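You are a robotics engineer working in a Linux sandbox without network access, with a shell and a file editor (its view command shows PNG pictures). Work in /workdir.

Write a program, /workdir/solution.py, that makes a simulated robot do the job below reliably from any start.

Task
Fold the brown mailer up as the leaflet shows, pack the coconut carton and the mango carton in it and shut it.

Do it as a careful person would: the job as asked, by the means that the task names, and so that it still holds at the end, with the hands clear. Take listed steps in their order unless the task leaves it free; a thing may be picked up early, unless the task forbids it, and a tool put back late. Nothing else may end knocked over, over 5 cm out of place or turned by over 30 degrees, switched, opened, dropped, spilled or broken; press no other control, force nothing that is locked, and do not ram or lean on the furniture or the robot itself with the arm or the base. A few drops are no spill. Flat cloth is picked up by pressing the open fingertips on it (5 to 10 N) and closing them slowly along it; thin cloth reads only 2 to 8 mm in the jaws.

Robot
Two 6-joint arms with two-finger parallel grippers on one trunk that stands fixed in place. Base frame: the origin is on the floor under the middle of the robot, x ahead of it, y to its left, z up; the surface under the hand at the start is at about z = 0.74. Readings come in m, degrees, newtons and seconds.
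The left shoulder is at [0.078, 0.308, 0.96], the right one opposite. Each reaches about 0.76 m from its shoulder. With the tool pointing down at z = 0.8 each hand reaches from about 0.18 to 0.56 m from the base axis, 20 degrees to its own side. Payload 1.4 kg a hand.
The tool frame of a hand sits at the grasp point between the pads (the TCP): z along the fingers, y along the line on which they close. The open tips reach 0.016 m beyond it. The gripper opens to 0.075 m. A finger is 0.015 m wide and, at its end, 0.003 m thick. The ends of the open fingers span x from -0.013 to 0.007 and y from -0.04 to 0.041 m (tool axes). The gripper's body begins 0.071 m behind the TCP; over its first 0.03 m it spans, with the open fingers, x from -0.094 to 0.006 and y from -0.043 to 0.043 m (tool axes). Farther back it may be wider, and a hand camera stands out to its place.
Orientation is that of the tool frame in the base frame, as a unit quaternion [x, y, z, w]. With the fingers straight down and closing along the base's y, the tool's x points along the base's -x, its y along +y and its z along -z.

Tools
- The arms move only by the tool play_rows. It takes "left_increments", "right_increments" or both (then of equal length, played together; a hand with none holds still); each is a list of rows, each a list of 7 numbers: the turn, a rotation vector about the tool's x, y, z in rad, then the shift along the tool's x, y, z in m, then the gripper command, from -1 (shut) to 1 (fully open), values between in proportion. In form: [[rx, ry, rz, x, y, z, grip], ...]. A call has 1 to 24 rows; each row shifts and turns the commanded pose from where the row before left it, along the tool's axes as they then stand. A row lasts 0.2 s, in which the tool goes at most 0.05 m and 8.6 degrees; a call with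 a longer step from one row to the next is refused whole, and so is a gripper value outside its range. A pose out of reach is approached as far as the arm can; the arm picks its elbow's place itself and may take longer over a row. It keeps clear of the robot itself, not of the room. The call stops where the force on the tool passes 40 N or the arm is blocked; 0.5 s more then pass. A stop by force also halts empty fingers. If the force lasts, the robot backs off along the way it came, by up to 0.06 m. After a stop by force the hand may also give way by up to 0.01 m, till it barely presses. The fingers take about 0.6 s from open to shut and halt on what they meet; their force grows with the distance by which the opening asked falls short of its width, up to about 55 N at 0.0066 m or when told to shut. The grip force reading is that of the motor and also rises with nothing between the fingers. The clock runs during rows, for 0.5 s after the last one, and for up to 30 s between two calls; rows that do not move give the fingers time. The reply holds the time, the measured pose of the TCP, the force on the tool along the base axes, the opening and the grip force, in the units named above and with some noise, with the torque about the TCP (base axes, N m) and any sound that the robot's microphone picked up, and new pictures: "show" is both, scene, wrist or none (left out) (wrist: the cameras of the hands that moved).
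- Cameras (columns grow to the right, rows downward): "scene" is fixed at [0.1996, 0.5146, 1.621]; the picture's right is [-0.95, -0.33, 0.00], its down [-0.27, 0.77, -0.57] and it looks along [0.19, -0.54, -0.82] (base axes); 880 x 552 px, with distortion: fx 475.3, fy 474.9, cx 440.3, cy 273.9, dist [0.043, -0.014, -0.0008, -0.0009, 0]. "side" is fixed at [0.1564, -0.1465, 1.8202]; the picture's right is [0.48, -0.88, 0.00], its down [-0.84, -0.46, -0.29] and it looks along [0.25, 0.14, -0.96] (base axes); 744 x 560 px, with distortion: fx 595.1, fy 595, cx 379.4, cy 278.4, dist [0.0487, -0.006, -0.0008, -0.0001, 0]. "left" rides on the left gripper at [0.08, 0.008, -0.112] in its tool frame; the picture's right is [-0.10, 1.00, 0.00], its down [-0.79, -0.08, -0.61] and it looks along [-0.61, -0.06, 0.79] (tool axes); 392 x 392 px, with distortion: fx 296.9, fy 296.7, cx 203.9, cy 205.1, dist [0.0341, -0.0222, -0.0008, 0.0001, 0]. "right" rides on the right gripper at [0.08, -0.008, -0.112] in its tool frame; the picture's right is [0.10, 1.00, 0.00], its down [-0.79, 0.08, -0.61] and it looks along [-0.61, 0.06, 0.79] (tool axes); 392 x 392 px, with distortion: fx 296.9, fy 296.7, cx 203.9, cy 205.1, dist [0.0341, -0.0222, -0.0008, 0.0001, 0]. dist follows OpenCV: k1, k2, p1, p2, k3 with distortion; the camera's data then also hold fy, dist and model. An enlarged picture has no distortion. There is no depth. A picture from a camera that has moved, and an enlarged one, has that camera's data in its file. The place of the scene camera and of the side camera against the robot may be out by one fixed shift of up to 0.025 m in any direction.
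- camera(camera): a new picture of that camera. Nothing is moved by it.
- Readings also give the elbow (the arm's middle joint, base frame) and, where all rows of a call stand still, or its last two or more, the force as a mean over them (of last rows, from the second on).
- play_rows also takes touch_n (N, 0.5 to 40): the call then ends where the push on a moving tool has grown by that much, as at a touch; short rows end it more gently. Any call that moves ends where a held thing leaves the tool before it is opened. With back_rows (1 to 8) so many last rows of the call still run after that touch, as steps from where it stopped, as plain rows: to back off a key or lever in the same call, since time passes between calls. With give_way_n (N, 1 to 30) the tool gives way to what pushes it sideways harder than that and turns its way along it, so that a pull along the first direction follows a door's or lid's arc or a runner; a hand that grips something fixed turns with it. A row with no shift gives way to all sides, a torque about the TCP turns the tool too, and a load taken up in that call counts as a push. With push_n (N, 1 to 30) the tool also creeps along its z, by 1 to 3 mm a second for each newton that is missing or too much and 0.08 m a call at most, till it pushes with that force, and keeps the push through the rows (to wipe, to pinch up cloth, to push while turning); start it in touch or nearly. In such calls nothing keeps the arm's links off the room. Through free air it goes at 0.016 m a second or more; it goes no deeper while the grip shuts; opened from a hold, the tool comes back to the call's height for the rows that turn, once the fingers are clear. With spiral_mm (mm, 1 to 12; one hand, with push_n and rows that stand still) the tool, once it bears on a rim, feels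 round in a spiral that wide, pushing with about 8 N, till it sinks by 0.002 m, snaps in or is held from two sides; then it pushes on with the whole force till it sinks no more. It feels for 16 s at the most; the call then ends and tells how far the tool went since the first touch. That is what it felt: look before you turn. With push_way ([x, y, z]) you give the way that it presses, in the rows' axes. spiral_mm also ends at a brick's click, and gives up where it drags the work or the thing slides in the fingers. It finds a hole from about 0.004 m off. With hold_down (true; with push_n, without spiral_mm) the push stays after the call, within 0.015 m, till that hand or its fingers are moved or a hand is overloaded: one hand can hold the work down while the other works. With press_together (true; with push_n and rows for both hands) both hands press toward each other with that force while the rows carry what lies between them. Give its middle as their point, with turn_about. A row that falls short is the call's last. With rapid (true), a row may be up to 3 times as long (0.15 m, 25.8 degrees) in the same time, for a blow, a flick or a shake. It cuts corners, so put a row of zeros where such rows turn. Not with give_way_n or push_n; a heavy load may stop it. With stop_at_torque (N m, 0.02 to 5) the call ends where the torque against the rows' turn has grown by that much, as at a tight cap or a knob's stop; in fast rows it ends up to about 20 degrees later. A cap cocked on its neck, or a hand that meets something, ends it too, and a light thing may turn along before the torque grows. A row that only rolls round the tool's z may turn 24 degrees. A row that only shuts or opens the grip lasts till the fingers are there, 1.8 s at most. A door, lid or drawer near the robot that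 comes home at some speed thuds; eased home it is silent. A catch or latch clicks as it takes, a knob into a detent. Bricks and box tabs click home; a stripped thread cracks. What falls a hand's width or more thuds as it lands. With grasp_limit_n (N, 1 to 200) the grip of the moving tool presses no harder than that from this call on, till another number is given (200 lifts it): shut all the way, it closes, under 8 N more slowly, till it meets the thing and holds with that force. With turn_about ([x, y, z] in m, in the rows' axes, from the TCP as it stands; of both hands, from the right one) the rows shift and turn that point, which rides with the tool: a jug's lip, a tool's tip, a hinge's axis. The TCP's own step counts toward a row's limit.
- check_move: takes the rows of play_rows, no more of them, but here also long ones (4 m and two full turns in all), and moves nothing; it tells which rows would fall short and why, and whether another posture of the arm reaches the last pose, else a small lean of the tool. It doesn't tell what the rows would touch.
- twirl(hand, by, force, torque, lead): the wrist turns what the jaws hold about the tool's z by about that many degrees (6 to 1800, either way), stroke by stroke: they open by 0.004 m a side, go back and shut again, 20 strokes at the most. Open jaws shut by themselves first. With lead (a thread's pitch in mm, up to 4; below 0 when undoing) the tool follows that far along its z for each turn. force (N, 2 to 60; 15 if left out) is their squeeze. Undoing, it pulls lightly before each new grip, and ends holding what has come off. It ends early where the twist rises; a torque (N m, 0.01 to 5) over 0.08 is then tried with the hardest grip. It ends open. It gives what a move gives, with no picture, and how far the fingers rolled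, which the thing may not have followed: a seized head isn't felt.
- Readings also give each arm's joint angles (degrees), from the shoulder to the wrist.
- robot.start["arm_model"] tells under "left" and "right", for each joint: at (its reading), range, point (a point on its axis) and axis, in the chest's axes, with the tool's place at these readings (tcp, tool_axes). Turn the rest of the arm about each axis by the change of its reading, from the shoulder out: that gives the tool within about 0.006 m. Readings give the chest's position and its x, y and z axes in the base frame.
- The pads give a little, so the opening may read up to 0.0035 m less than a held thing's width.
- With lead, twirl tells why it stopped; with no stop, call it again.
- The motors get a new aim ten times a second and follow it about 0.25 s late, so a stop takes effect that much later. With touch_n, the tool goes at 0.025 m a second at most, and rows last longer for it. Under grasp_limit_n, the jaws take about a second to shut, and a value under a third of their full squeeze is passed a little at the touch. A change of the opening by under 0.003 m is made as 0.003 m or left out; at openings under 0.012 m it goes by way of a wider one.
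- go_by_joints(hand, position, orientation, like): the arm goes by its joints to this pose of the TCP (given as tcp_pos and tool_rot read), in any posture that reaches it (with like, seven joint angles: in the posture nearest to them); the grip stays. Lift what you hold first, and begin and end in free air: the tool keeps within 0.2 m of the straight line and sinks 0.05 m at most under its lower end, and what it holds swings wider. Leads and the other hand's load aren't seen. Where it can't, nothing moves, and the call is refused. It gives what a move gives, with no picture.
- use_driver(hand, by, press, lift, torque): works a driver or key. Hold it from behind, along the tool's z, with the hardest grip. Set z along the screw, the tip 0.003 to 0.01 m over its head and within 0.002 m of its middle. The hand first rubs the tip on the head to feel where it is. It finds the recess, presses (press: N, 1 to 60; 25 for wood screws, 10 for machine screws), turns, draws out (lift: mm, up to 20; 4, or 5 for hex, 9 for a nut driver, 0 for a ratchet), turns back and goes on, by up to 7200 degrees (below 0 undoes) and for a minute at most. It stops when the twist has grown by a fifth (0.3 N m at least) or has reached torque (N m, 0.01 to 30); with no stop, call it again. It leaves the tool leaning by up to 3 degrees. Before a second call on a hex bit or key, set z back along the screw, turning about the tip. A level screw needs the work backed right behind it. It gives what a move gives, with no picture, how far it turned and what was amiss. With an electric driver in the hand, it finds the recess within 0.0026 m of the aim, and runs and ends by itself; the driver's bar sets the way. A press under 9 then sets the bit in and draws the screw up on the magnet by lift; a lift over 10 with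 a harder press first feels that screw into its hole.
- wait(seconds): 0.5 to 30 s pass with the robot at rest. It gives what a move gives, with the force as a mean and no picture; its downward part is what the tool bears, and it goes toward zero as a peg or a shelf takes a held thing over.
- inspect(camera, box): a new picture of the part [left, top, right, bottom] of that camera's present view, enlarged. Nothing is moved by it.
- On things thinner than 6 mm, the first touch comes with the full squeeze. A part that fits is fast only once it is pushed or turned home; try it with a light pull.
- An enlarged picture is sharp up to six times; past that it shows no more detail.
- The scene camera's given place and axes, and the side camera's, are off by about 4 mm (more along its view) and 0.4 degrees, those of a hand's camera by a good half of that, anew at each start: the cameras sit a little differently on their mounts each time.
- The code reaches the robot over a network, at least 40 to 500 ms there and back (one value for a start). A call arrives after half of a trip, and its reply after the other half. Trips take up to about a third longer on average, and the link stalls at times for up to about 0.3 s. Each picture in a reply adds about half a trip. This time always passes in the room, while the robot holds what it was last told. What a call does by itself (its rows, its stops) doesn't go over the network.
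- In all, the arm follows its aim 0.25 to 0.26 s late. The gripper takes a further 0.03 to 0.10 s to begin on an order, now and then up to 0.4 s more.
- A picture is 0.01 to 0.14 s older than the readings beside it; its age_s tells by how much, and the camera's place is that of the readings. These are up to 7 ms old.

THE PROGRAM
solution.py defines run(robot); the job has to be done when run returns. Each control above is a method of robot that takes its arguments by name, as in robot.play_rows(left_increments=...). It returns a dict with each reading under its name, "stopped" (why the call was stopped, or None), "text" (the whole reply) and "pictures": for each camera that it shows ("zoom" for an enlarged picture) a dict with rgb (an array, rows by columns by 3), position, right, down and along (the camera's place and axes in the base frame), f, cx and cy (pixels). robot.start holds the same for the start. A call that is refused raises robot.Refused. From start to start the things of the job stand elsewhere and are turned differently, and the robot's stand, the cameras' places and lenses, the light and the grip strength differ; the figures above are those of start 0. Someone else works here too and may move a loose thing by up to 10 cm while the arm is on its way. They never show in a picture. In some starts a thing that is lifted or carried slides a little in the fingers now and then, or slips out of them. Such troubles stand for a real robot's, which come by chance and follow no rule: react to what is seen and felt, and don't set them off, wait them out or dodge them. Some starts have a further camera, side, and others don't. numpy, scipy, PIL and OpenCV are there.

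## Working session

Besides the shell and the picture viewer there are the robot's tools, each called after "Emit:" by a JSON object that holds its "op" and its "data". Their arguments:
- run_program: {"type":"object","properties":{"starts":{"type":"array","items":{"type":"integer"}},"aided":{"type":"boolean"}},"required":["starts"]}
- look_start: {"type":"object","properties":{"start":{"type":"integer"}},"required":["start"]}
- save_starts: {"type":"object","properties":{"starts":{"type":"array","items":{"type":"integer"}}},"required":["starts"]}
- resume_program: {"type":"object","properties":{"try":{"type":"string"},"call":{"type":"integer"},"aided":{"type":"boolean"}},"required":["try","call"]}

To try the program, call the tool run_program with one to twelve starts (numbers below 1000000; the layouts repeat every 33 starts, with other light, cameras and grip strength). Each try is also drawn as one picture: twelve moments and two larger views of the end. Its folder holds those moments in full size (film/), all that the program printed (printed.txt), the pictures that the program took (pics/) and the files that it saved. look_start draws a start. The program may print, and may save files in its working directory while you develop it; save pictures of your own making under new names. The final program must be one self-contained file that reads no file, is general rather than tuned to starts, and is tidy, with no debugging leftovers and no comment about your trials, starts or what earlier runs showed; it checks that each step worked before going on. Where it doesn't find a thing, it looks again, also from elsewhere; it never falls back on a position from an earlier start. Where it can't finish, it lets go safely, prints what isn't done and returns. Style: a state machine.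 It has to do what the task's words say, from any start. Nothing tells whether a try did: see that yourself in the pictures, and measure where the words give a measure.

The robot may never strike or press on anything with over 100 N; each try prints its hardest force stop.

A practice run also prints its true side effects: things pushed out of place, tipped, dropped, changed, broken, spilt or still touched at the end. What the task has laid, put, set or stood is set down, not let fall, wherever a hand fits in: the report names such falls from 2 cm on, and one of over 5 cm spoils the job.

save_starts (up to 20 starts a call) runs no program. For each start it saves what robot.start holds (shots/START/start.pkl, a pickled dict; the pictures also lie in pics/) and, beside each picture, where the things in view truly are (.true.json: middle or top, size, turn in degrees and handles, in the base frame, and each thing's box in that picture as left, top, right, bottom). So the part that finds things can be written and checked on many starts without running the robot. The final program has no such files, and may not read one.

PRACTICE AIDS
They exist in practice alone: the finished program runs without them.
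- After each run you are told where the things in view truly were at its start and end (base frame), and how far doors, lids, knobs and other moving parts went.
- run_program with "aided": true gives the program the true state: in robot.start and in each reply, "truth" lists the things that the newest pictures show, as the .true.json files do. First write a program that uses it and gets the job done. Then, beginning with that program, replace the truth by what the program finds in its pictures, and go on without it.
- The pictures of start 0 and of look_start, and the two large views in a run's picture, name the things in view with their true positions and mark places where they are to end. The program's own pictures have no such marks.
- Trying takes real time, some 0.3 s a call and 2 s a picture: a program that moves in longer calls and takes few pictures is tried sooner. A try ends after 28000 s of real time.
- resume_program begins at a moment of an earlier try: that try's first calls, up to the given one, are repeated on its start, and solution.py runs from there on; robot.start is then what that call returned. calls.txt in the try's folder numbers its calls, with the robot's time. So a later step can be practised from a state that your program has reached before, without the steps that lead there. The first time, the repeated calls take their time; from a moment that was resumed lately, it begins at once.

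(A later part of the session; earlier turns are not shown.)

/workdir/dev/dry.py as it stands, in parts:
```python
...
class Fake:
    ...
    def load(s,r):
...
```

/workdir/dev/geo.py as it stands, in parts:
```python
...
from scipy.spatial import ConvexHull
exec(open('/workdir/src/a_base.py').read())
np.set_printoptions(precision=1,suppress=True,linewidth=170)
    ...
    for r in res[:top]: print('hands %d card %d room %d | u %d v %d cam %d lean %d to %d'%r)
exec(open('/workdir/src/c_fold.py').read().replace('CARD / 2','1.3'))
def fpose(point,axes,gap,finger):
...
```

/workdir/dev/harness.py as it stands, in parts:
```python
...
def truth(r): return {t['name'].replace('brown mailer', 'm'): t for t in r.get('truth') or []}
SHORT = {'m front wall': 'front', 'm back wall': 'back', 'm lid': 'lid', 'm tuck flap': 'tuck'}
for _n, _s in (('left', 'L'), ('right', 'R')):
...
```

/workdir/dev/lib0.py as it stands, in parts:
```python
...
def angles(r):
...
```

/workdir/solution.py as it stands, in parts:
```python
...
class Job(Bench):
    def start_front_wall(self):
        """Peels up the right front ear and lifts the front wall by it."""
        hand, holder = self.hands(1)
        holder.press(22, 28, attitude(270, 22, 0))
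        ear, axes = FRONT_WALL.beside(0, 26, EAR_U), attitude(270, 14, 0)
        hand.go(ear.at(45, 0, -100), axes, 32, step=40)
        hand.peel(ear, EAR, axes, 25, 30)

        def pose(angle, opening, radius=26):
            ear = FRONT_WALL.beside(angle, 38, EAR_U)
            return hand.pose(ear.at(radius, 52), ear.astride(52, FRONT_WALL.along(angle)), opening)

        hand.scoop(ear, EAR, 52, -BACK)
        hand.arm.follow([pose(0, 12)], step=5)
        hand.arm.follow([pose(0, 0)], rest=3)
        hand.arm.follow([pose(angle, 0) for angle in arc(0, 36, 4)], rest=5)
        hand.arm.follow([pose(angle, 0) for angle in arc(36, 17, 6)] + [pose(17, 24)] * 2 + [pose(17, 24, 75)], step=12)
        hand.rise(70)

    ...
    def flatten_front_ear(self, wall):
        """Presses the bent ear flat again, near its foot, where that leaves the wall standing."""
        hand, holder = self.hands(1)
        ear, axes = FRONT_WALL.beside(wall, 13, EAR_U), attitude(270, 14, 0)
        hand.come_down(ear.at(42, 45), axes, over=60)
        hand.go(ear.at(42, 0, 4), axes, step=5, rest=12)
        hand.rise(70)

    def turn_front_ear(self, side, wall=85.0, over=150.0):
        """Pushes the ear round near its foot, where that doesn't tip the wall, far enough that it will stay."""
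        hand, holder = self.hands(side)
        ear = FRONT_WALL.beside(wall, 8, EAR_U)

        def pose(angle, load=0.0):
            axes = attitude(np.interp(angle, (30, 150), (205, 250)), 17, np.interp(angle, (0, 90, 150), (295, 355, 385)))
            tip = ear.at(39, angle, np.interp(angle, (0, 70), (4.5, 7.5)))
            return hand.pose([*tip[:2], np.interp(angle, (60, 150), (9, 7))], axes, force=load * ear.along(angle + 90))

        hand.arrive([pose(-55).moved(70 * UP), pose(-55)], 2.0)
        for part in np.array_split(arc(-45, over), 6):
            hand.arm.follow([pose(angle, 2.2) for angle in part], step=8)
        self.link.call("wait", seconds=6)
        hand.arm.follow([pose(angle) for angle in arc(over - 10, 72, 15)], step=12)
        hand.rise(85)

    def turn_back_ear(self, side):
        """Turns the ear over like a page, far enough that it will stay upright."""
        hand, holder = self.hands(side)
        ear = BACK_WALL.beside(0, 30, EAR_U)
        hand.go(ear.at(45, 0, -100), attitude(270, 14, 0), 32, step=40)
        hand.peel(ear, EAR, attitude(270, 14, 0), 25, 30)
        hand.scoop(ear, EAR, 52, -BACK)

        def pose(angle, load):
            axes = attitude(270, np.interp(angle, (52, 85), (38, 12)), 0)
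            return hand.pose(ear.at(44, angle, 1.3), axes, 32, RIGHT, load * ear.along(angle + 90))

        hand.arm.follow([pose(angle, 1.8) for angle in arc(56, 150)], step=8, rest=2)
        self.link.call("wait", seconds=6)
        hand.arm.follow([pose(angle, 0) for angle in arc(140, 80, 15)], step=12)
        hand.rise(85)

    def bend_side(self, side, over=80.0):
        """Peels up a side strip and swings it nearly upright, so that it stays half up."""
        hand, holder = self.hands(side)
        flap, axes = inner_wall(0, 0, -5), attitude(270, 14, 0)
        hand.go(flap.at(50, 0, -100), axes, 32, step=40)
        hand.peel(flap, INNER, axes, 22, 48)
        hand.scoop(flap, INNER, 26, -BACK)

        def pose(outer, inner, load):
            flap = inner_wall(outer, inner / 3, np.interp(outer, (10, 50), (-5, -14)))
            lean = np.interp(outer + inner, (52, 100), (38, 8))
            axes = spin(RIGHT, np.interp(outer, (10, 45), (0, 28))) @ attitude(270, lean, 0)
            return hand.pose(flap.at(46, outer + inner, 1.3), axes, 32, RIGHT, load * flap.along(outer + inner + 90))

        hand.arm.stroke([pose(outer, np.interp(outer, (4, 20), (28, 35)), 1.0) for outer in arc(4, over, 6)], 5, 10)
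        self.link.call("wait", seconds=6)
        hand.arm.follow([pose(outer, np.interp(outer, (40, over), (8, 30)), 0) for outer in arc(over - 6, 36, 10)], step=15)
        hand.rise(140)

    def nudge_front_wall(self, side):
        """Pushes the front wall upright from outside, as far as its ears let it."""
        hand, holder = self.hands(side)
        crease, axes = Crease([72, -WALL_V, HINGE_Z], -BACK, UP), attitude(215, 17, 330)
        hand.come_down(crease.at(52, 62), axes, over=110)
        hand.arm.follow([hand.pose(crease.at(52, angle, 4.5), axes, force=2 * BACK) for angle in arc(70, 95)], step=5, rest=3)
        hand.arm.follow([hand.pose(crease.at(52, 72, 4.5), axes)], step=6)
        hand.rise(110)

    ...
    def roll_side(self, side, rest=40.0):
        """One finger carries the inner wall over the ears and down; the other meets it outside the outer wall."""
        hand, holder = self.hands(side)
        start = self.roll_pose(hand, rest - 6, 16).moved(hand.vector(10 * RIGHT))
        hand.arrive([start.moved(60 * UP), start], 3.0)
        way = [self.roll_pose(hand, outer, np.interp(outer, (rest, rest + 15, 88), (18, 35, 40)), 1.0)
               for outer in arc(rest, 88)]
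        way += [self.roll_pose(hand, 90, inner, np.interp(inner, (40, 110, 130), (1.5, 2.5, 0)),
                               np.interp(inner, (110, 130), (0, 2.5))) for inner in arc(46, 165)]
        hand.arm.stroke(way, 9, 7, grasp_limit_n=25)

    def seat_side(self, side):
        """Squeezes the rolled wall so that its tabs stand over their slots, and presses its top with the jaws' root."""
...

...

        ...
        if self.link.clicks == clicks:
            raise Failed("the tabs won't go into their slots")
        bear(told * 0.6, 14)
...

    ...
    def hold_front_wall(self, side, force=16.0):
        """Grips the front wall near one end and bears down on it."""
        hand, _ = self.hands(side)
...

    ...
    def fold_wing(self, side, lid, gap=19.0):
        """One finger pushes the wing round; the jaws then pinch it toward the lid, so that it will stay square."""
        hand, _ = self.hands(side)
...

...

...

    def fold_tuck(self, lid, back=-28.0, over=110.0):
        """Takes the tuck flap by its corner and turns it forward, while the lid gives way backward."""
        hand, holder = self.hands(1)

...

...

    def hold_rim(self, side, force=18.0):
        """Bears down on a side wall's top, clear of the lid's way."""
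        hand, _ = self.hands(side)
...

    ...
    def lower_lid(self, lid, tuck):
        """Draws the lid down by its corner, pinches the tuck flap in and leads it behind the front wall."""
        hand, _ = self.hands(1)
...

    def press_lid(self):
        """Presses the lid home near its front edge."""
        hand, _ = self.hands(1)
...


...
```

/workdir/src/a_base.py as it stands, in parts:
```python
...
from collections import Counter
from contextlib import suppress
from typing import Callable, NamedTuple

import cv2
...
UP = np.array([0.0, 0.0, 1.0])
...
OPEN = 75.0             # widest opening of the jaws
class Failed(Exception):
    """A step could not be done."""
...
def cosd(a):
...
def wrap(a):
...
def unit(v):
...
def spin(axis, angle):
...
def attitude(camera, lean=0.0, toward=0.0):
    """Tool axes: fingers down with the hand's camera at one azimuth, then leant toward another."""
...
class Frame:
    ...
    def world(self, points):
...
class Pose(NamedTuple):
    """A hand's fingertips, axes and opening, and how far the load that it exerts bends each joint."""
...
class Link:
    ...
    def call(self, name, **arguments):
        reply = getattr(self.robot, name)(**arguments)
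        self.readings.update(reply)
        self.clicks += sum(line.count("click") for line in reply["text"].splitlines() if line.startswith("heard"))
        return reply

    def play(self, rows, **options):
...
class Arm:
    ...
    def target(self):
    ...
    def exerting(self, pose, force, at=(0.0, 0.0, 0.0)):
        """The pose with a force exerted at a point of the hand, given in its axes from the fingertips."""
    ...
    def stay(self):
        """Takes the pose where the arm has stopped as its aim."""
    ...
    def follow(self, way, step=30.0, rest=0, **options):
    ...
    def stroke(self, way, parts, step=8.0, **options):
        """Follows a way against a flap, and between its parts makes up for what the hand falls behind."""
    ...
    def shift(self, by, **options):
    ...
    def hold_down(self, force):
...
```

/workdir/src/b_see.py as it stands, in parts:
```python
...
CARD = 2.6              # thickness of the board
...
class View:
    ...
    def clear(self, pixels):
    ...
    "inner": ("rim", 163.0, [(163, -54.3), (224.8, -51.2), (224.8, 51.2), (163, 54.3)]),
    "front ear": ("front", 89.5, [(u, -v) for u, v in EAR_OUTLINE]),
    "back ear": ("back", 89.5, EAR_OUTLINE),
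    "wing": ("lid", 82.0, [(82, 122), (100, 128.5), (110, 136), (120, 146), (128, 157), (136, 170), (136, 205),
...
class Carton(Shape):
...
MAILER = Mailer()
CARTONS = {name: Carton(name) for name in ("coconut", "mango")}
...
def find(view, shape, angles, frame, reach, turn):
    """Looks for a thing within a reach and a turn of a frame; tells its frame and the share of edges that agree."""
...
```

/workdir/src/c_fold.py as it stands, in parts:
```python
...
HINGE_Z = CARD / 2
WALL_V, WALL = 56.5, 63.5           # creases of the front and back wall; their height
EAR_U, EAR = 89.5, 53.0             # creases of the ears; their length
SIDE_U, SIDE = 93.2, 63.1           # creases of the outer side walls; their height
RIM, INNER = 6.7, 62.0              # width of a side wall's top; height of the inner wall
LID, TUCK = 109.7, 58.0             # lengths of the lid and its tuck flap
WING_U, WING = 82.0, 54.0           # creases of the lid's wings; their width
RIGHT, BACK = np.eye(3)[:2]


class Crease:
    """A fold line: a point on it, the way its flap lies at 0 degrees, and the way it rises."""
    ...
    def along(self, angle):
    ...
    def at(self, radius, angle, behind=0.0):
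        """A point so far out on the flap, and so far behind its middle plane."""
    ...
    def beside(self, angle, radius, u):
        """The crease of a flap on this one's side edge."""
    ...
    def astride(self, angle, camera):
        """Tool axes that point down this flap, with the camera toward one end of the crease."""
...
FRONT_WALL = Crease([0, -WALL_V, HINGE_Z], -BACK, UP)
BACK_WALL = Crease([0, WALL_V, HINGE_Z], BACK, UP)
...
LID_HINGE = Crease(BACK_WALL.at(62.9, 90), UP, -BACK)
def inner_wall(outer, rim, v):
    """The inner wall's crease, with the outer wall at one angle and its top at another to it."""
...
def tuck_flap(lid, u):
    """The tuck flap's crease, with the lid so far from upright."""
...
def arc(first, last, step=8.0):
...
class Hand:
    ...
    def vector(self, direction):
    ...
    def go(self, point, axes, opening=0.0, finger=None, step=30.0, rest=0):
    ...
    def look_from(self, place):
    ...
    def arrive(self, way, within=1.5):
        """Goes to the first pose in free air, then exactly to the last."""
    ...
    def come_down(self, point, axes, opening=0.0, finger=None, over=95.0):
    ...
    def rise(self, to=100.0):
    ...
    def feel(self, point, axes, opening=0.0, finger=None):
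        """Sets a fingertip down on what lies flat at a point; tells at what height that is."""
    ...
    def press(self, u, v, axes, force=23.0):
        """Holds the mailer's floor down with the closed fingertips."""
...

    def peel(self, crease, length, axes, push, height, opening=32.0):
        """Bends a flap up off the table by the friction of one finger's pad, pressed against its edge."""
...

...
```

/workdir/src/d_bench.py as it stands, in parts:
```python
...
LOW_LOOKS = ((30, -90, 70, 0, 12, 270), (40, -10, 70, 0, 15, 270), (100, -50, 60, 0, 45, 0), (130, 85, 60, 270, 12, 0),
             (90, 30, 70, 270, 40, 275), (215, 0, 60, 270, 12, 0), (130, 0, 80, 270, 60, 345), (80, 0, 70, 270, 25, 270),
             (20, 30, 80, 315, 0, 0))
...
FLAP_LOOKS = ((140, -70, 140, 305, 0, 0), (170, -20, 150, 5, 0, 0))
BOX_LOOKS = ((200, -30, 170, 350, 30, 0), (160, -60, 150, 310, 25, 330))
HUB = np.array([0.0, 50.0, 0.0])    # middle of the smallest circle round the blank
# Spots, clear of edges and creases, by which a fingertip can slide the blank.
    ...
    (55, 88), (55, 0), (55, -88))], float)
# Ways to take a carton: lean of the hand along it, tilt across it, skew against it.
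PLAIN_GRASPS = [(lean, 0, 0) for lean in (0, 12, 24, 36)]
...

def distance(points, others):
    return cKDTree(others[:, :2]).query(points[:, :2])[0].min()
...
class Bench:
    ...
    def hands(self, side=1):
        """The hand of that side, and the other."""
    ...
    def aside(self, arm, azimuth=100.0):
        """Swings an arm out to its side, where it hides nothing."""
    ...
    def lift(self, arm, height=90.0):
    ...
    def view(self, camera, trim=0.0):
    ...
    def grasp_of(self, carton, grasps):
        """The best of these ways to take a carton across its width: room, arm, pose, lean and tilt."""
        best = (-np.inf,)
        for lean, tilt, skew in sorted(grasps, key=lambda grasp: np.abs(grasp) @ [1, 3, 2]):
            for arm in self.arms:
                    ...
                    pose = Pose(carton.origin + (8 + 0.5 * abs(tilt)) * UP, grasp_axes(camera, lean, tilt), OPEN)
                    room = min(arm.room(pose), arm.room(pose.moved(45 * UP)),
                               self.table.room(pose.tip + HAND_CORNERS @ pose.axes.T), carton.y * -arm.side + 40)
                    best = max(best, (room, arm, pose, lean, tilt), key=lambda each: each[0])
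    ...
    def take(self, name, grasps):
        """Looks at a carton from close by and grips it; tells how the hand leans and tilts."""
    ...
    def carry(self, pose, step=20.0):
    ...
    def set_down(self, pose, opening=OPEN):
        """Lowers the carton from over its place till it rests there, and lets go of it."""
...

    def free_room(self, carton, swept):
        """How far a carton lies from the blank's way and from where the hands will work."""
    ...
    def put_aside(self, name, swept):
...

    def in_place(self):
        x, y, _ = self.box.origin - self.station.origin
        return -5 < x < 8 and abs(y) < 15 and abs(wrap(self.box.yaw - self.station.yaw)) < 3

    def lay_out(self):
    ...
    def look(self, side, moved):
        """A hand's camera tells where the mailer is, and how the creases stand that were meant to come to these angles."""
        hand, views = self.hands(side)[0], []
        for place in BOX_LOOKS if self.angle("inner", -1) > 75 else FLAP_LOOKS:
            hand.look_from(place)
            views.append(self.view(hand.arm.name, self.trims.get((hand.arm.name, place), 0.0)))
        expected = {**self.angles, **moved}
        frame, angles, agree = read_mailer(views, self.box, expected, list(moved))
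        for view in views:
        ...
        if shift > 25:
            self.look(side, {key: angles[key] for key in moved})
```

```bash
cd /workdir; rm -rf /tmp/src_072; cp -r src /tmp/src_072
python - <<'EOF'
import re
p='/workdir/src/c_fold.py'; s=open(p).read()
i=s.index('    def peel(self')
s=s[:i]+'''    def peel(self, crease, length, push, height):
        """Bends a flap up off the table by the friction of one finger's pad, pressed against its edge."""
        way = [(length + 3, 0), (length - 15, 0)]
        way += [(np.sqrt(length ** 2 - lift ** 2) - push, lift) for lift in (1, 3, 5, 7, *np.arange(9, height + 1, 3))]
        self.go(crease.at(length - 10, 0, -100), PEEL_AXES, SPAN, step=40)
        for beyond, depth in ((7, 1.5), (11, 3.5), (11, 0.5)):
            self.come_down(crease.at(length + beyond, 0, -10), PEEL_AXES, SPAN, crease.out, over=40)
            level = self.feel(crease.at(length + beyond, 0, HINGE_Z), PEEL_AXES, SPAN, crease.out) - HINGE_Z - depth
            poses = [self.pose(crease.at(radius, 0, -level - lift), PEEL_AXES, SPAN, crease.out) for radius, lift in way]
            self.arm.follow(poses, step=4, rest=4)
            if (self.arm.pose().tip - poses[-1].tip) @ self.vector(crease.out) > 7:
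                return

    def under(self, crease, radius, angle, behind):
        """The open hand astride a flap, with its lower finger so far behind it."""
        return self.pose(crease.at(radius, angle, behind), crease.astride(max(angle, 52), -BACK), SPAN, crease.out)

    def scoop(self, crease, length, angle):
        """Gets one finger under a flap that stands a little open, and swings it up between the jaws."""
        axes = crease.astride(min(angle, 52), -BACK)
        self.go(crease.at(length + 14, 0, -18), self.axes(), SPAN, crease.out, step=12)
        self.come_down(crease.at(length + 8, 0, -10), axes, SPAN, crease.out, over=12)
        level = self.feel(crease.at(length + 8, 0, 0), axes, SPAN, crease.out) - HINGE_Z
        way = [self.pose(crease.at(radius, 0, -level - 1.5), axes, SPAN, crease.out) for radius in (length + 4, length - 12)]
        self.arm.follow(way + [self.under(crease, length - 14, each, 1) for each in arc(10, angle)], step=6)

    def straddle(self, crease, length, now, angle):
        """Takes a flap that stands well open between the jaws, and swings it up to an angle."""
        outside = self.under(crease, length + 22, now, 9)
        self.arrive([outside.moved(70 * UP), outside], 2.5)
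        way = [self.under(crease, length - 14, each, 1) for each in arc(now, max(now, angle))]
        self.arm.follow([self.under(crease, length - 14, now, 9)] + way, step=6)

    def raise_ear(self, ear, now):
        if now > 20:
            self.straddle(ear, EAR, now, 52)
        else:
            self.peel(ear, EAR, 25, 30)
            self.scoop(ear, EAR, 52)
'''
s=s.replace('''RIGHT, BACK = np.eye(3)[:2]
''','''RIGHT, BACK = np.eye(3)[:2]
PEEL_AXES, SPAN = attitude(270, 14, 0), 32.0        # of a hand that lifts a flap
''')
open(p,'w').write(s)

p='/workdir/src/d_bench.py'; s=open(p).read()
s=s.replace('''def distance(points, others):''','''def hand_room(pose, points):
    """How far the open hand keeps from these points."""
    local = (points - pose.tip) @ pose.axes
    return np.maximum(HAND_BOXES[:, :1] - local, local - HAND_BOXES[:, 1:]).max(axis=2).min(initial=99.0)


def distance(points, others):''')
s=s.replace('''# Ways to take a carton:''','''HAND_BOXES = np.array([((-94, -50, -220), (30, 50, -45)), ((-50, -48, -45), (7, 48, 0)), ((6, -25, -160), (104, 25, -115))])
# Ways to take a carton:''')
s=s.replace('''        best = (-np.inf,)
        for lean''','''        best, card = (-np.inf,), MAILER.rim(self.box, self.angles)
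        card = card[card[:, 2] > 15]
        for lean''')
s=s.replace('''                    room = min(arm.room(pose), arm.room(pose.moved(45 * UP)),
                               self.table''','''                    over = pose.moved(45 * UP)
                    room = min(arm.room(pose), arm.room(over), hand_room(pose, card), hand_room(over, card),
                               self.table''')
s=s.replace('''    def free_room(self, carton, swept):''','''    def put_back(self):
        """Sets the carton that a hand still holds down where it was taken."""
        arm, place = self.load.arm, self.load.taken._replace(opening=0.0)
        height = max(arm.target().tip[2], 46.0)
        if np.linalg.norm(self.box.local(arm.target().tip)[:2]) < 160:
            height = 112.0
            self.carry(arm.target().moved((height - arm.target().tip[2]) * UP))
        self.carry(place.moved((height - place.tip[2]) * UP))
        self.set_down(place)

    def free_room(self, carton, swept):''')
s=s.replace('''    def in_place(self):
        x, y, _ = self.box.origin - self.station.origin
        return -5 < x < 8 and abs(y) < 15 and abs(wrap(self.box.yaw - self.station.yaw)) < 3
''','''    def in_place(self, slack=0.0):
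        x, y, _ = self.box.origin - self.station.origin
        turn = wrap(self.box.yaw - self.station.yaw)
        return -5 - slack < x < 8 + slack and abs(y) < 15 + slack and abs(turn) < 3 + slack / 3
''')
open(p,'w').write(s)
EOF
cat > src/e_job.py <<'EOF'


# ---------------------------------------------------------------- the job

ROLL_AXES, ROLL_V = attitude(270, 45, 270), 23.0    # the hand leans clear of the upright lid
JAW_ROOT = np.array([6.5, 0.0, -73.0])              # where the jaws cross, from the fingertips
# Where and how a hand bears on the mailer's floor while the other folds: u, v, lean, way of the lean.
FRONT_HOLD = (22, 28, 22, 0)
SIDE_HOLDS = {1: (55, 28, 10, 0), -1: (50, -28, 16, 270)}
SQUARE = {"outer": 90.0, "rim": 90.0, "inner": 90.0, "front ear": 90.0, "back ear": 90.0}


class Job(Bench):
    """The steps of the work. A side is 1 for the right and -1 for the left, of the robot and of the mailer."""

    def __init__(self, robot):
        super().__init__(robot)
        self.holds, self.attempt = {}, 0

    # ---- holding the mailer

    def withdraw(self, side, opening):
        """Eases off, opens, and backs a hand out of the mailer to wait beside it."""
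        hand, _ = self.hands(side)
        pose = hand.arm.target()._replace(strain=hand.arm.strain / 4)
        if np.linalg.norm(self.box.local(pose.tip)[:2]) < 260:
            with suppress(Blocked):
                hand.arm.follow([pose], step=6)
                hand.arm.grip(max(opening, pose.opening), grasp_limit_n=200)
            with suppress(Blocked):
                hand.arm.shift(np.clip(190 - pose.tip[2], 60, 100) * unit(UP - pose.axes[:, 2]), step=15)
        self.lift(hand.arm)
        hand.look_from(BOX_LOOKS[0])

    def let_go(self, *sides):
        for side in sides:
            if side in self.holds:
                self.withdraw(side, SPAN if self.holds.pop(side) in ("back ear", "side wall", "front wall") else 0.0)

    def recover(self):
        """After a mishap: puts back what a hand carries, and gets both hands clear."""
        if self.load:
            with suppress(Failed):
                self.put_back()
        for side in sorted((1, -1), key=lambda side: side in self.holds):
            with suppress(Failed):
                if side in self.holds:
                    self.let_go(side)
                elif self.angles:
                    self.withdraw(side, OPEN if self.load else SPAN)
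                else:
                    self.aside(self.hands(side)[0].arm)
        self.load = None

    def changes_hold(self, side, hold):
        """Tells whether a hand has yet to take this hold; if so, all others are given up."""
        if self.holds.get(side) == hold:
            return False
        self.let_go(1, -1)
        self.holds[side] = hold
        return True

    def hold_floor(self, side, spot):
        if self.changes_hold(side, spot):
            self.hands(side)[0].press(*spot[:2], attitude(270, *spot[2:]))
            self.look(-side, {("front ear", -side): None} if self.angles else {})

    def hold_side_wall(self, side):
        if self.changes_hold(side, "side wall"):
            hand, _ = self.hands(side)
            over = hand.pose([SIDE_U - RIM / 2, ROLL_V, 30], ROLL_AXES, SPAN)
            hand.arrive([over.moved(hand.vector([0, -30, 85])), over], 2.0)
            self.bear_on_side(hand, 18, 14)
            hand.arm.grip(0, 3, grasp_limit_n=25)
            self.look(-side, {})

    def hold_front_wall(self, side, force=16.0):
        """Grips the front wall near one end and bears down on it."""
        if self.changes_hold(side, "front wall"):
            self.look(side, {})
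            hand, _ = self.hands(side)
            grip = hand.pose([42, -WALL_V, 45], attitude(0, 45, 0), 34)
            hand.arrive([grip.moved(hand.vector([50, 0, 70])), grip.moved(hand.vector([24, 0, 28]))])
            hand.arm.follow([grip], step=8, rest=1)
            hand.arm.grip(0, 4, grasp_limit_n=200)
            hand.arm.follow([hand.arm.exerting(grip._replace(opening=0), -force * UP)], step=4, rest=2)
            self.look(-side, {("lid", 0): None, ("wing", -side): None})

    def hold_rim(self, side, force=18.0):
        """Bears down on a side wall's top, clear of the lid's way."""
        if self.changes_hold(side, "rim"):
            self.look(side, {})
            hand, _ = self.hands(side)
            axes, spot = attitude(270, 35, 0), np.array([SIDE_U - 2, -12, SIDE + CARD])
            hand.go([150, -20, 150], axes)
            hand.come_down(spot + 8 * UP, axes, over=120)
            level = hand.feel(spot, axes)
            if level < spot[2] - 4:
                raise Failed("the fingertips missed the side wall's top")
            hand.arm.follow([hand.pose([*spot[:2], level], axes, force=-0.8 * force * UP)], step=4)
            hand.arm.hold_down(force)
            self.look(-side, {("lid", 0): None, ("tuck", 0): None})

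    # ---- the front wall and the ears

    def start_front_wall(self):
        """Peels up the right front ear and lifts the front wall by it."""
        self.hold_floor(-1, FRONT_HOLD)
        hand, _ = self.hands(1)

        def pose(angle, opening, radius=26):
            ear = FRONT_WALL.beside(angle, 38, EAR_U)
            return hand.pose(ear.at(radius, 52), ear.astride(52, FRONT_WALL.along(angle)), opening)

        hand.raise_ear(FRONT_WALL.beside(0, 26, EAR_U), self.angle("front ear", 1))
        hand.arm.follow([pose(0, 12)], step=5)
        hand.arm.follow([pose(0, 0)], rest=3)
        hand.arm.follow([pose(angle, 0) for angle in arc(0, 36 + 4 * self.attempt, 4)], rest=5)
        hand.arm.follow([pose(angle, 0) for angle in arc(36, 17, 6)] + [pose(17, 24)] * 2 + [pose(17, 24, 75)], step=12)
        hand.rise(70)

    def flatten_front_ear(self):
        """Presses the bent ear flat again, near its foot, where that leaves the wall standing."""
        self.hold_floor(-1, FRONT_HOLD)
        hand, _ = self.hands(1)
        ear, now = FRONT_WALL.beside(self.angle("front"), 13, EAR_U), self.angle("front ear", 1)
        hand.come_down(ear.at(42, max(45, now + 20)), PEEL_AXES, over=70)
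        hand.go(ear.at(42, 0, 4), PEEL_AXES, step=5, rest=12)
        hand.rise(70)

    def bend_front_wall(self):
        """Pushes the front wall over with one finger's pad, so far that it will come back to upright."""
        self.hold_floor(-1, FRONT_HOLD)
        hand, _ = self.hands(1)
        crease, now = Crease([24, -WALL_V, HINGE_Z], -BACK, UP), self.angle("front")
        over = min(170, 152 + self.attempt * (now > 72) * np.clip((91 - now) / 0.63, 4, 14))

        def pose(angle, load=1.0, clear=0.0):
            axes = spin(RIGHT, 14) @ attitude(0, 36, 0)
            tip = crease.at(WALL, angle, 1) - 10 * crease.along(76) if angle < 76 else crease.at(WALL - 10, angle, 1)
            force = 4.5 * crease.along(angle + 90) - np.interp(angle, (40, 76), (2, 0)) * crease.along(angle)
            tip[2] = max(tip[2], 5.5)
            return hand.pose(tip - clear * BACK, axes, np.interp(angle, (30, 90), (50, 30)), crease.out, load * force)

        start = pose(now, 0, 10)
        hand.arrive([start.moved((100 - start.tip[2]) * UP), start.moved(8 * UP)], 2.0)
        hand.arm.follow([start], step=4)
        for part in np.array_split(arc(now, over), 5):
            hand.arm.follow([pose(angle) for angle in part], step=6)
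        self.link.call("wait", seconds=7)
        hand.arm.follow([pose(angle, np.interp(angle, (over * 0.7, over), (0, 1))) for angle in arc(over, over * 0.5)], step=8)
        hand.arm.shift(hand.vector([25, -4, 50]))

    def turn_front_ear(self, side):
        """Pushes the ear round near its foot, where that doesn't tip the wall, far enough that it will stay."""
        self.hold_floor(-side, SIDE_HOLDS[side])
        hand, _ = self.hands(side)
        ear, first = FRONT_WALL.beside(self.angle("front") - 2, 8, EAR_U), max(self.angle("front ear", side) - 48, -68)
        over = 150 + 6 * self.attempt

        def pose(angle, load=0.0):
            axes = attitude(np.interp(angle, (30, 150), (205, 250)), 17, np.interp(angle, (0, 90, 150), (295, 355, 385)))
            tip = ear.at(39, angle, np.interp(angle, (0, 70), (4.5, 7.5)))
            return hand.pose([*tip[:2], np.interp(angle, (60, 150), (9, 7))], axes, force=load * ear.along(angle + 90))

        hand.arrive([pose(first).moved(80 * UP), pose(first)], 2.0)
        for part in np.array_split(arc(first + 10, over), 6):
            hand.arm.follow([pose(angle, 2.2) for angle in part], step=8)
        self.link.call("wait", seconds=6)
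        hand.arm.follow([pose(angle) for angle in arc(over - 10, 72, 15)], step=12)
        hand.rise(85)

    def turn_back_ear(self, side):
        """Turns the ear over like a page, far enough that it will stay upright."""
        self.hold_floor(-side, SIDE_HOLDS[side])
        hand, _ = self.hands(side)
        ear = BACK_WALL.beside(0, 30, EAR_U)

        def pose(angle, load):
            axes = attitude(270, np.interp(angle, (52, 85), (38, 12)), 0)
            return hand.pose(ear.at(44, angle, 1.3), axes, SPAN, RIGHT, load * ear.along(angle + 90))

        hand.raise_ear(ear, self.angle("back ear", side))
        hand.arm.follow([pose(angle, 1.8) for angle in arc(56, 150 + 4 * self.attempt)], step=8, rest=2)
        self.link.call("wait", seconds=6)
        hand.arm.follow([pose(angle, 0) for angle in arc(140, 80, 15)], step=12)
        hand.rise(85)

    # ---- the back wall and the side walls

    def bend_side(self, side, over=80.0):
        """Peels up a side strip and swings it nearly upright, so that it stays half up."""
        if side > 0:
            self.hold_floor(-1, SIDE_HOLDS[1])
        else:
            self.hold_side_wall(1)
        hand, _ = self.hands(side)
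        outer, rim, inner = (self.angle(name, side) for name in ("outer", "rim", "inner"))

        def pose(outer, inner, load):
            flap = inner_wall(outer, inner / 3, np.interp(outer, (10, 50), (-5, -14)))
            lean = np.interp(outer + inner, (52, 100), (38, 8))
            axes = spin(RIGHT, np.interp(outer, (10, 45), (0, 28))) @ attitude(270, lean, 0)
            return hand.pose(flap.at(46, outer + inner, 1.3), axes, SPAN, RIGHT, load * flap.along(outer + inner + 90))

        if outer + rim + inner > 20:
            hand.straddle(inner_wall(outer, rim, -5), INNER, outer + rim + inner, 26)
        else:
            hand.peel(inner_wall(0, 0, -5), INNER, 22, 48)
            hand.scoop(inner_wall(0, 0, -5), INNER, 26)
        hand.arm.stroke([pose(each, np.interp(each, (4, 20), (28, 35)), 1.0) for each in arc(max(outer, 4), over, 6)], 5, 10)
        self.link.call("wait", seconds=6)
        hand.arm.follow([pose(each, np.interp(each, (40, over), (8, 30)), 0) for each in arc(over - 6, 36, 10)], step=15)
        hand.rise(140)

    def raise_back_wall(self):
        """The left hand turns the back wall up by its ear, with new grips on the way, and keeps hold of it."""
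        if self.holds.get(-1) == "back ear":
            return
        self.hold_floor(1, SIDE_HOLDS[-1])
        hand, _ = self.hands(-1)

        def pose(angle, lean, opening=0.0, ear=76.0, lift=0.0, press=0.0):
            point = BACK_WALL.beside(angle, 40, EAR_U).at(31 + lift, ear)
            axes = spin(BACK_WALL.along(angle), 90 - ear) @ attitude(270, lean, 270)
            return hand.pose(point, axes, opening, force=-press * UP)

        def turn(start, end, lean):
            hand.arrive([pose(start, lean + 8, 46, 88, 55), pose(start, lean, 46, 88)], 2.0)
            hand.arm.follow([pose(start, lean, opening) for opening in (14, 0)], step=4, rest=4, grasp_limit_n=200)
            hand.arm.stroke([pose(angle, angle - start + lean) for angle in arc(start, end, 4)], 3, 6)

        hand.go([130, 40, 130], attitude(270))
        start = self.angle("back")
        while start < 33:
            end = start + 52
            rest = 0.63 * (end - 16)
            turn(start, end, 2)
            self.link.call("wait", seconds=6)
            hand.arm.follow([pose(angle, angle - start + 2) for angle in arc(end, rest + 3)], step=8)
            hand.arm.follow([pose(rest + 3, rest - start + 5, 46, ear) for ear in (76, 88)])
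            start = rest
        turn(start, 89, start - 37)
        hand.arm.follow([pose(89, 52, press=6)], step=4, rest=2)
        self.holds[-1], self.angles["back ear", -1] = "back ear", 76.0
        self.let_go(1)

    def nudge_front_wall(self):
        """Pushes the front wall upright from outside, as far as its ears let it."""
        hand, _ = self.hands(1)
        crease, axes = Crease([72, -WALL_V, HINGE_Z], -BACK, UP), attitude(215, 17, 330)
        hand.come_down(crease.at(52, 62), axes, over=110)
        hand.arm.follow([hand.pose(crease.at(52, angle, 4.5), axes, force=2 * BACK)
                         for angle in arc(70, 95 + 4 * self.attempt)], step=5, rest=3)
        hand.arm.follow([hand.pose(crease.at(52, 72, 4.5), axes)], step=6)
        hand.rise(110)

    def square_back_wall(self):
        """Turns the hand that holds the back wall about the wall's crease till the wall stands upright."""
        if self.holds.get(-1) != "back ear":
            raise Failed("the back wall isn't held")
        arm = self.hands(-1)[0].arm
        for _ in range(3):
            if abs(self.angle("back") - 88.5) < 2:
                return
            turn, hinge = spin(self.box.axes[:, 0], 88.5 - self.angle("back")), self.box.world(BACK_WALL.point)
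            tip, axes = arm.target()[:2]
            arm.follow([Pose(hinge + turn @ (tip - hinge), turn @ axes, 0.0, arm.strain)], step=4, rest=2)
            self.look(1, {("back", 0): 88.5, ("lid", 0): None})
        if abs(self.angle("back") - 88.5) > 4:
            raise Failed("the back wall won't stand upright")

    def roll_side(self, side):
        """One finger carries the inner wall over the ears and down; the other meets it outside the outer wall."""
        if side < 0:
            self.hold_side_wall(1)
        hand, _ = self.hands(side)
        now, clicks = min(self.angle("outer", side), 65), self.link.clicks

        def pose(outer, inner, load=0.0, drag=0.0):
            flap, angle = inner_wall(outer, inner / 2, ROLL_V), outer + inner
            tip = flap.at(INNER, angle) + flap.at(-17, max(angle, 90), 3.5) - flap.point
            opening = np.interp(inner, (100, 125), (OPEN, SIDE_U + 3 - tip[0]))
            return hand.pose(tip, ROLL_AXES, opening, -RIGHT, load * flap.along(angle + 90) - drag * UP)

        start = pose(now - 6, 16).moved(hand.vector(10 * RIGHT))
        hand.go([130, -30, 160], attitude(270, 30, 270), OPEN)
        hand.arrive([start.moved(60 * UP), start], 3.0)
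        way = [pose(outer, np.interp(outer, (now, now + 15, 88), (18, 35, 40)), 1.0) for outer in arc(now, 88)]
        way += [pose(90, inner, np.interp(inner, (40, 110, 130), (1.5, 2.5, 0)), np.interp(inner, (110, 130), (0, 2.5)))
                for inner in arc(46, 165)]
        hand.arm.stroke(way, 9, 7, grasp_limit_n=25)
        self.seat_side(hand, clicks)
        self.holds[side] = "side wall"
        self.angles.update({(name, side): angle for name, angle in SQUARE.items()})

    def bear_on_side(self, hand, force, opening, height=18.0):
        """Astride a side wall, presses its top with the root of the jaws."""
        pose = hand.pose([SIDE_U - RIM / 2, ROLL_V, height], ROLL_AXES, opening)
        with suppress(Blocked):
            hand.arm.follow([hand.arm.exerting(pose, force * hand.vector([0, 0.15, -1]), JAW_ROOT)], step=6, rest=2)

    def seat_side(self, hand, clicks):
        """Squeezes the rolled wall just so far that its tabs stand over their slots, and presses till both click."""
        arm = hand.arm
        for squeeze, height in ((16, 21), (13, 25), (11, 21), (16, 29), (25, 21)):
            self.bear_on_side(hand, 3, 17, height)
            arm.grip(0, 7, grasp_limit_n=squeeze)
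            if arm.gap() > 12:
                continue
            for force in (14, 26, 36, 46):
                self.bear_on_side(hand, force, 0)
                if self.link.clicks >= clicks + 2 or arm.force()[2] > 24:
                    break
            self.bear_on_side(hand, force, 14)
            if self.link.clicks >= clicks + 2:
                break
        if self.link.clicks == clicks:
            raise Failed("the tabs won't go into their slots")
        for force in (26, 33, 40, 47):
            self.bear_on_side(hand, force, 14)
            if arm.force()[2] > 20:
                break
        self.bear_on_side(hand, 0.6 * force, 14)
        arm.grip(0, 3, grasp_limit_n=25)

    def side_stands(self, side):
        self.let_go(*((-1,) if side > 0 else (1, -1)))
        moved = {("outer", side): 90.0, ("rim", side): 90.0, ("inner", side): 90.0, ("back", 0): 89.0}
        self.look(-1 if 1 in self.holds else side, moved | ({("back ear", -1): 85.0} if side > 0 else {}))
        return self.angle("outer", side) > 78 and self.angle("rim", side) + self.angle("inner", side) > 160

    # ---- the cartons

    def level(self, name):
        """The height on which a carton is to lie in the box."""
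        return CARD + Carton.SIZE[2] * list(CARTONS).index(name)

    def pack(self, name):
        """Carries a carton low to the box, over its wall, and sets it down in the middle."""
        if self.grasp_of(self.cartons[name], PLAIN_GRASPS)[0] < 3:
            self.put_aside(name, MAILER.rim(self.box, self.angles))
        lean, _ = self.take(name, PLAIN_GRASPS)
        _, arm, taken = self.load
        hand, axes = self.hands(arm.side)[0], attitude(0, lean, 0)
        self.carry(taken._replace(opening=0).moved(32 * UP), 12)
        for place in ([260, -15, 40], [178, -8, 40], [172, -8, 94], [0, -4, 94]):
            self.carry(hand.pose(place, axes))
        self.set_down(hand.pose([0, -2, self.level(name) + taken.tip[2]], axes), 56)
        hand.go([0, -6, 110], axes, 56, step=15)

    def is_packed(self, name):
        side = -np.sign(self.cartons[name].y)
        hand, _ = self.hands(side)
        hand.look_from(INSIDE_LOOK)
        place, agree = find(self.view(hand.arm.name), CARTONS[name], {}, self.box.moved(0, 0, 0, self.level(name)), 50, 40)
        hand.look_from(BOX_LOOKS[0])
        return agree > 0.5 and (np.abs(self.box.local(CARTONS[name].rim(place))[:, :2]) < (86, 56)).all()

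    # ---- the lid

    def fold_wing(self, side):
        """One finger pushes the wing round; the jaws then pinch it toward the lid, so that it will stay square."""
        self.hold_front_wall(-side)
        hand, _ = self.hands(side)
        axes, lid, now = attitude(0, 66, 0), self.angle("lid"), self.angle("wing", side)
        gap = 19 - (now > 60) * np.clip(0.9 * (88 - now), 3, 11)

        def pose(angle, load=0.0, opening=56.0):
            wing = LID_HINGE.beside(lid + 2 * load * cosd(angle), 64, WING_U)
            return hand.pose(wing.at(38, angle, 3), axes, opening, -BACK, load * wing.along(angle + 90))

        start = pose(min(now, 85) - 24)
        hand.arrive([start.moved(hand.vector([50, 0, 25])), start], 2.0)
        hand.arm.stroke([pose(angle, 2.0) for angle in arc(min(now, 85) - 10, 115)], 3, 8)
        pinch = LID_HINGE.at(64, lid) + [46, 1.3 - gap / 2, 0]
        hand.arm.follow([hand.pose(pinch + [6, 0, 0], axes, 48), hand.pose(pinch, axes, gap)], step=4, rest=3)
        self.link.call("wait", seconds=6)
        hand.arm.follow([hand.pose(pinch + [4, -4, 0], axes, 50), pose(112), pose(85),
                         pose(85).moved(hand.vector([60, 0, 15]))], step=8)

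    def fold_tuck(self):
        """Takes the tuck flap by its corner and turns it forward, while the lid gives way backward."""
        self.hold_front_wall(-1)
        hand, _ = self.hands(1)
        first, last = np.array([self.angle("lid"), self.angle("tuck")]), np.array([-28, 110 + 8 * self.attempt])

        def pose(lid, tuck, opening=0.0, back=0.0, load=0.0):
            axes = spin(RIGHT, lid + tuck) @ attitude(0, 33, 0)
            tip = tuck_flap(lid, 30).at(24, lid + tuck) - back * axes[:, 2]
            return hand.pose(tip, axes, opening, force=-load * LID_HINGE.along(lid + 90))

        hand.go([170, 0, 230], attitude(0, 40, 0), 50)
        hand.arrive([pose(*first, 50, 65), pose(*first, 50)], 2.0)
        hand.arm.grip(0, 4, grasp_limit_n=200)
        hand.arm.stroke([pose(*each, load=2) for each in np.linspace(first, last, 17)[1:]], 4, 8)
        self.link.call("wait", seconds=6)
        hand.arm.follow([pose(-10, 62), pose(-10, 62, 40)], step=8, rest=2)
        hand.arm.follow([pose(-10, 62, 40, 70)])

    def lower_lid(self):
        """Draws the lid down by its corner, pinches the tuck flap in and leads it behind the front wall."""
        self.hold_rim(-1)
        hand, _ = self.hands(1)
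        now = self.angle("lid")

        def pose(lid, tuck, radius, pitch, gape=0.0):
            """Astride the lid's corner: one fingertip so far out on the tuck flap, the other on the lid."""
            axes = spin(RIGHT, pitch) @ attitude(0, 16, 0)
            front, across, normal = tuck_flap(lid, 0).at(radius, lid + tuck, 2), -axes[:, 1], LID_HINGE.along(lid + 90)
            opening = (LID_HINGE.at(0, lid, 3) - front) @ normal / (across @ normal)
            force = np.interp(tuck, (76, 112), (0, 4.5)) * LID_HINGE.along(lid + tuck + 90) * (gape == 0) + 1.5 * normal
            return hand.pose(front + opening * across, axes, min(OPEN, opening + gape), BACK, force)

        start = pose(now, self.angle("tuck"), 17, np.interp(now, (0, 45), (18, 0)))._replace(strain=np.zeros(6))
        hand.go([150, -20, 240], attitude(0, 35, 0), 30)
        hand.arrive([start.moved(45 * UP), start.moved(10 * UP)], 2.0)
        ways = [[(angle, 76, 17, np.interp(angle, (0, 45), (18, 0))) for angle in arc(now, 46, 4)],
                [(46, 82, radius, 0) for radius in arc(17, 44, 4)],
                [(46, angle, 44, (angle - 82) / 2.2) for angle in arc(82, 116, 4)],
                [(angle, 116, 44, angle - 31) for angle in arc(46, 66, 3)],
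                [(67, 116, 44, 34, 8), (69, 116, 44, 34, 18), (76, 116, 44, 30, 34)]]
        for way in ways:
            hand.arm.stroke([pose(*each) for each in way], min(3, len(way)), 4)
        hand.rise(150)

    def tuck_is_in(self):
        self.look(1, {("lid", 0): 70.0, ("tuck", 0): 100.0})
        lid = self.angle("lid")
        _, v, z = tuck_flap(lid, 0).at(TUCK, lid + self.angle("tuck"))
        return lid > 80 or (z < WALL + 2 and v > -WALL_V - 5)

    def press_lid(self):
        """Presses the lid home near its front edge."""
        self.hold_rim(-1)
        hand, _ = self.hands(1)
        axes, top = attitude(0, 16, 0), SIDE + 90.5 / np.tan(np.radians(max(self.angle("lid"), 55)))
        hand.come_down([0, -34, top + 12], axes, over=top + 35)
        hand.arm.stroke([hand.pose([0, -34, height], axes, force=-(2 + 4 * self.attempt) * UP)
                         for height in arc(max(top, 72) + 4, 67, 3)], 3, 4, rest=2)
        self.link.call("wait", seconds=4)
        hand.rise(130)

    def step_back(self):
        self.let_go(1, -1)
        self.link.call("wait", seconds=5)


# ---------------------------------------------------------------- the state machine

class State(NamedTuple):
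    """A step, its check, how often it may be tried, and the state that follows a miss if that is another."""
    act: Callable
    check: Callable = None
    tries: int = 3
    after_miss: str = None


def shows(side, moved, low, high, give=0.0):
    """A check: a hand looks at the creases just moved, and finds the first of them between two angles."""
    def check(job):
        job.look(side, moved)
        slack = give * job.attempt
        return low - slack <= job.angles[next(iter(moved))] <= high + slack
    return check


def ear_states(side, name):
    return {
        f"turn in the {name} front ear": State(
            partial(Job.turn_front_ear, side=side), shows(side, {("front ear", side): 90, ("front", 0): None}, 74, 125, 4), 4),
        f"turn up the {name} back ear": State(
            partial(Job.turn_back_ear, side=side), shows(side, {("back ear", side): 88}, 76, 115, 4), 4)}


def strip_state(side):
    return State(partial(Job.bend_side, side=side),
                 shows(side, {("outer", side): 42, ("inner", side): 12, ("rim", side): 6}, 27, 70, 2), 4)


def wing_state(side):
    return State(partial(Job.fold_wing, side=side), shows(side, {("wing", side): 89, ("lid", 0): None}, 81, 118, 2), 4)


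STATES = {
    "find the things": State(Job.survey, tries=4),
    "lay out the blank": State(Job.lay_out, tries=8),
    "measure the blank": State(partial(Job.calibrate, looks=FLAP_LOOKS + LOW_LOOKS + BOX_LOOKS),
                               lambda job: job.trims and job.in_place(9), 4, "lay out the blank"),
    "lift the front wall": State(Job.start_front_wall, shows(1, {("front", 0): 15, ("front ear", 1): 28}, 8, 60), 5),
    "flatten its ear": State(Job.flatten_front_ear, shows(1, {("front ear", 1): 8, ("front", 0): 10}, -30, 19, 5)),
    "bend the front wall": State(Job.bend_front_wall, shows(1, {("front", 0): 89, ("front ear", 1): -12}, 87, 105, 1), 4),
    **ear_states(1, "right"),
    "bend the right side": strip_state(1),
    **ear_states(-1, "left"),
    "raise the back wall": State(Job.raise_back_wall, shows(1, {("back", 0): 88, ("lid", 0): None}, 72, 104), 8),
    "square the front wall": State(Job.nudge_front_wall, shows(1, {("front", 0): 90, ("back", 0): None}, 86, 100, 3), 6,
                                   "raise the back wall"),
    "square the back wall": State(Job.square_back_wall, None, 5, "raise the back wall"),
    "roll in the right side": State(partial(Job.roll_side, side=1), partial(Job.side_stands, side=1), 3, "raise the back wall"),
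    "bend the left side": strip_state(-1),
    "roll in the left side": State(partial(Job.roll_side, side=-1), partial(Job.side_stands, side=-1)),
    **{f"pack the {name} carton": State(partial(Job.pack, name=name), partial(Job.is_packed, name=name), 5) for name in CARTONS},
    "fold the left wing": wing_state(-1),
    "fold the right wing": wing_state(1),
    "fold the tuck flap": State(Job.fold_tuck, shows(1, {("tuck", 0): 58, ("lid", 0): -8}, 42, 90, 3)),
    "lower the lid": State(Job.lower_lid, Job.tuck_is_in, 4),
    "press the lid home": State(Job.press_lid, shows(1, {("lid", 0): 89}, 86.5, 97, 0.5), 5),
    "step back": State(Job.step_back, shows(1, {("lid", 0): 89}, 86, 97, 0.5), 3, "press the lid home"),
}


def advance(job, name, tries):
    """Runs one state and tells the next; None after the last."""
    state, names, done = STATES[name], list(STATES), False
    job.attempt = tries[name]
    tries[name] += 1
    try:
        state.act(job)
        done = True
    except Failed as trouble:
        print(f"{name}: {trouble}")
        job.recover()
    try:
        done = state.check(job) if state.check else done
    except Failed as trouble:
        print(f"{name}: {trouble}")
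        job.recover()
        done = False
    return dict(zip(names, names[1:])).get(name) if done else state.after_miss or name


def finish(job, name, tries):
    while name and tries[name] < STATES[name].tries:
        name = advance(job, name, tries)
    if name:
        job.recover()
        print("Not done:", ", ".join(list(STATES)[list(STATES).index(name):]))
    for arm in job.arms:
        with suppress(Failed):
            job.aside(arm)


def run(robot):
    finish(Job(robot), next(iter(STATES)), Counter())
EOF
python - <<'EOF'
p='/workdir/src/a_base.py'; s=open(p).read()
s=s.replace('''from contextlib import suppress
''','''from contextlib import suppress
from functools import partial
''')
s=s.replace('''        reply = getattr(self.robot, name)(**arguments)
''','''        try:
            reply = getattr(self.robot, name)(**arguments)
        except self.robot.Refused as refusal:
            raise Failed(str(refusal)) from refusal
''')
open(p,'w').write(s)
p='/workdir/src/d_bench.py'; s=open(p).read()
s=s.replace('''HUB = np''','''INSIDE_LOOK = (25, -12, 125, 0, 0, 0)
HUB = np''')
s=s.replace('''        """A hand's camera tells where the mailer is, and how the creases stand that were meant to come to these angles."""
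        hand, views = self.hands(side)[0], []
''','''        """A hand's camera tells where the mailer is and how some creases stand; each has the angle expected, or None."""
        hand, views = self.hands(side)[0], []
''')
s=s.replace('''        expected = {**self.angles, **moved}
''','''        expected = self.angles | {key: angle for key, angle in moved.items() if angle is not None}
''')
s=s.replace('''            self.look(side, {key: angles[key] for key in moved})''','''            self.look(side, dict.fromkeys(moved))''')
open(p,'w').write(s)
EOF
python -V; grep -n "self.trims\b" src/*.py
```

```text
Python 3.13.15
src/d_bench.py:60:        self.angles, self.cartons, self.trims = {}, {}, {}
src/d_bench.py:125:        self.box, self.trims = calibration.frame, calibration.trims()
src/d_bench.py:362:            views.append(self.view(hand.arm.name, self.trims.get((hand.arm.name, place), 0.0)))
```

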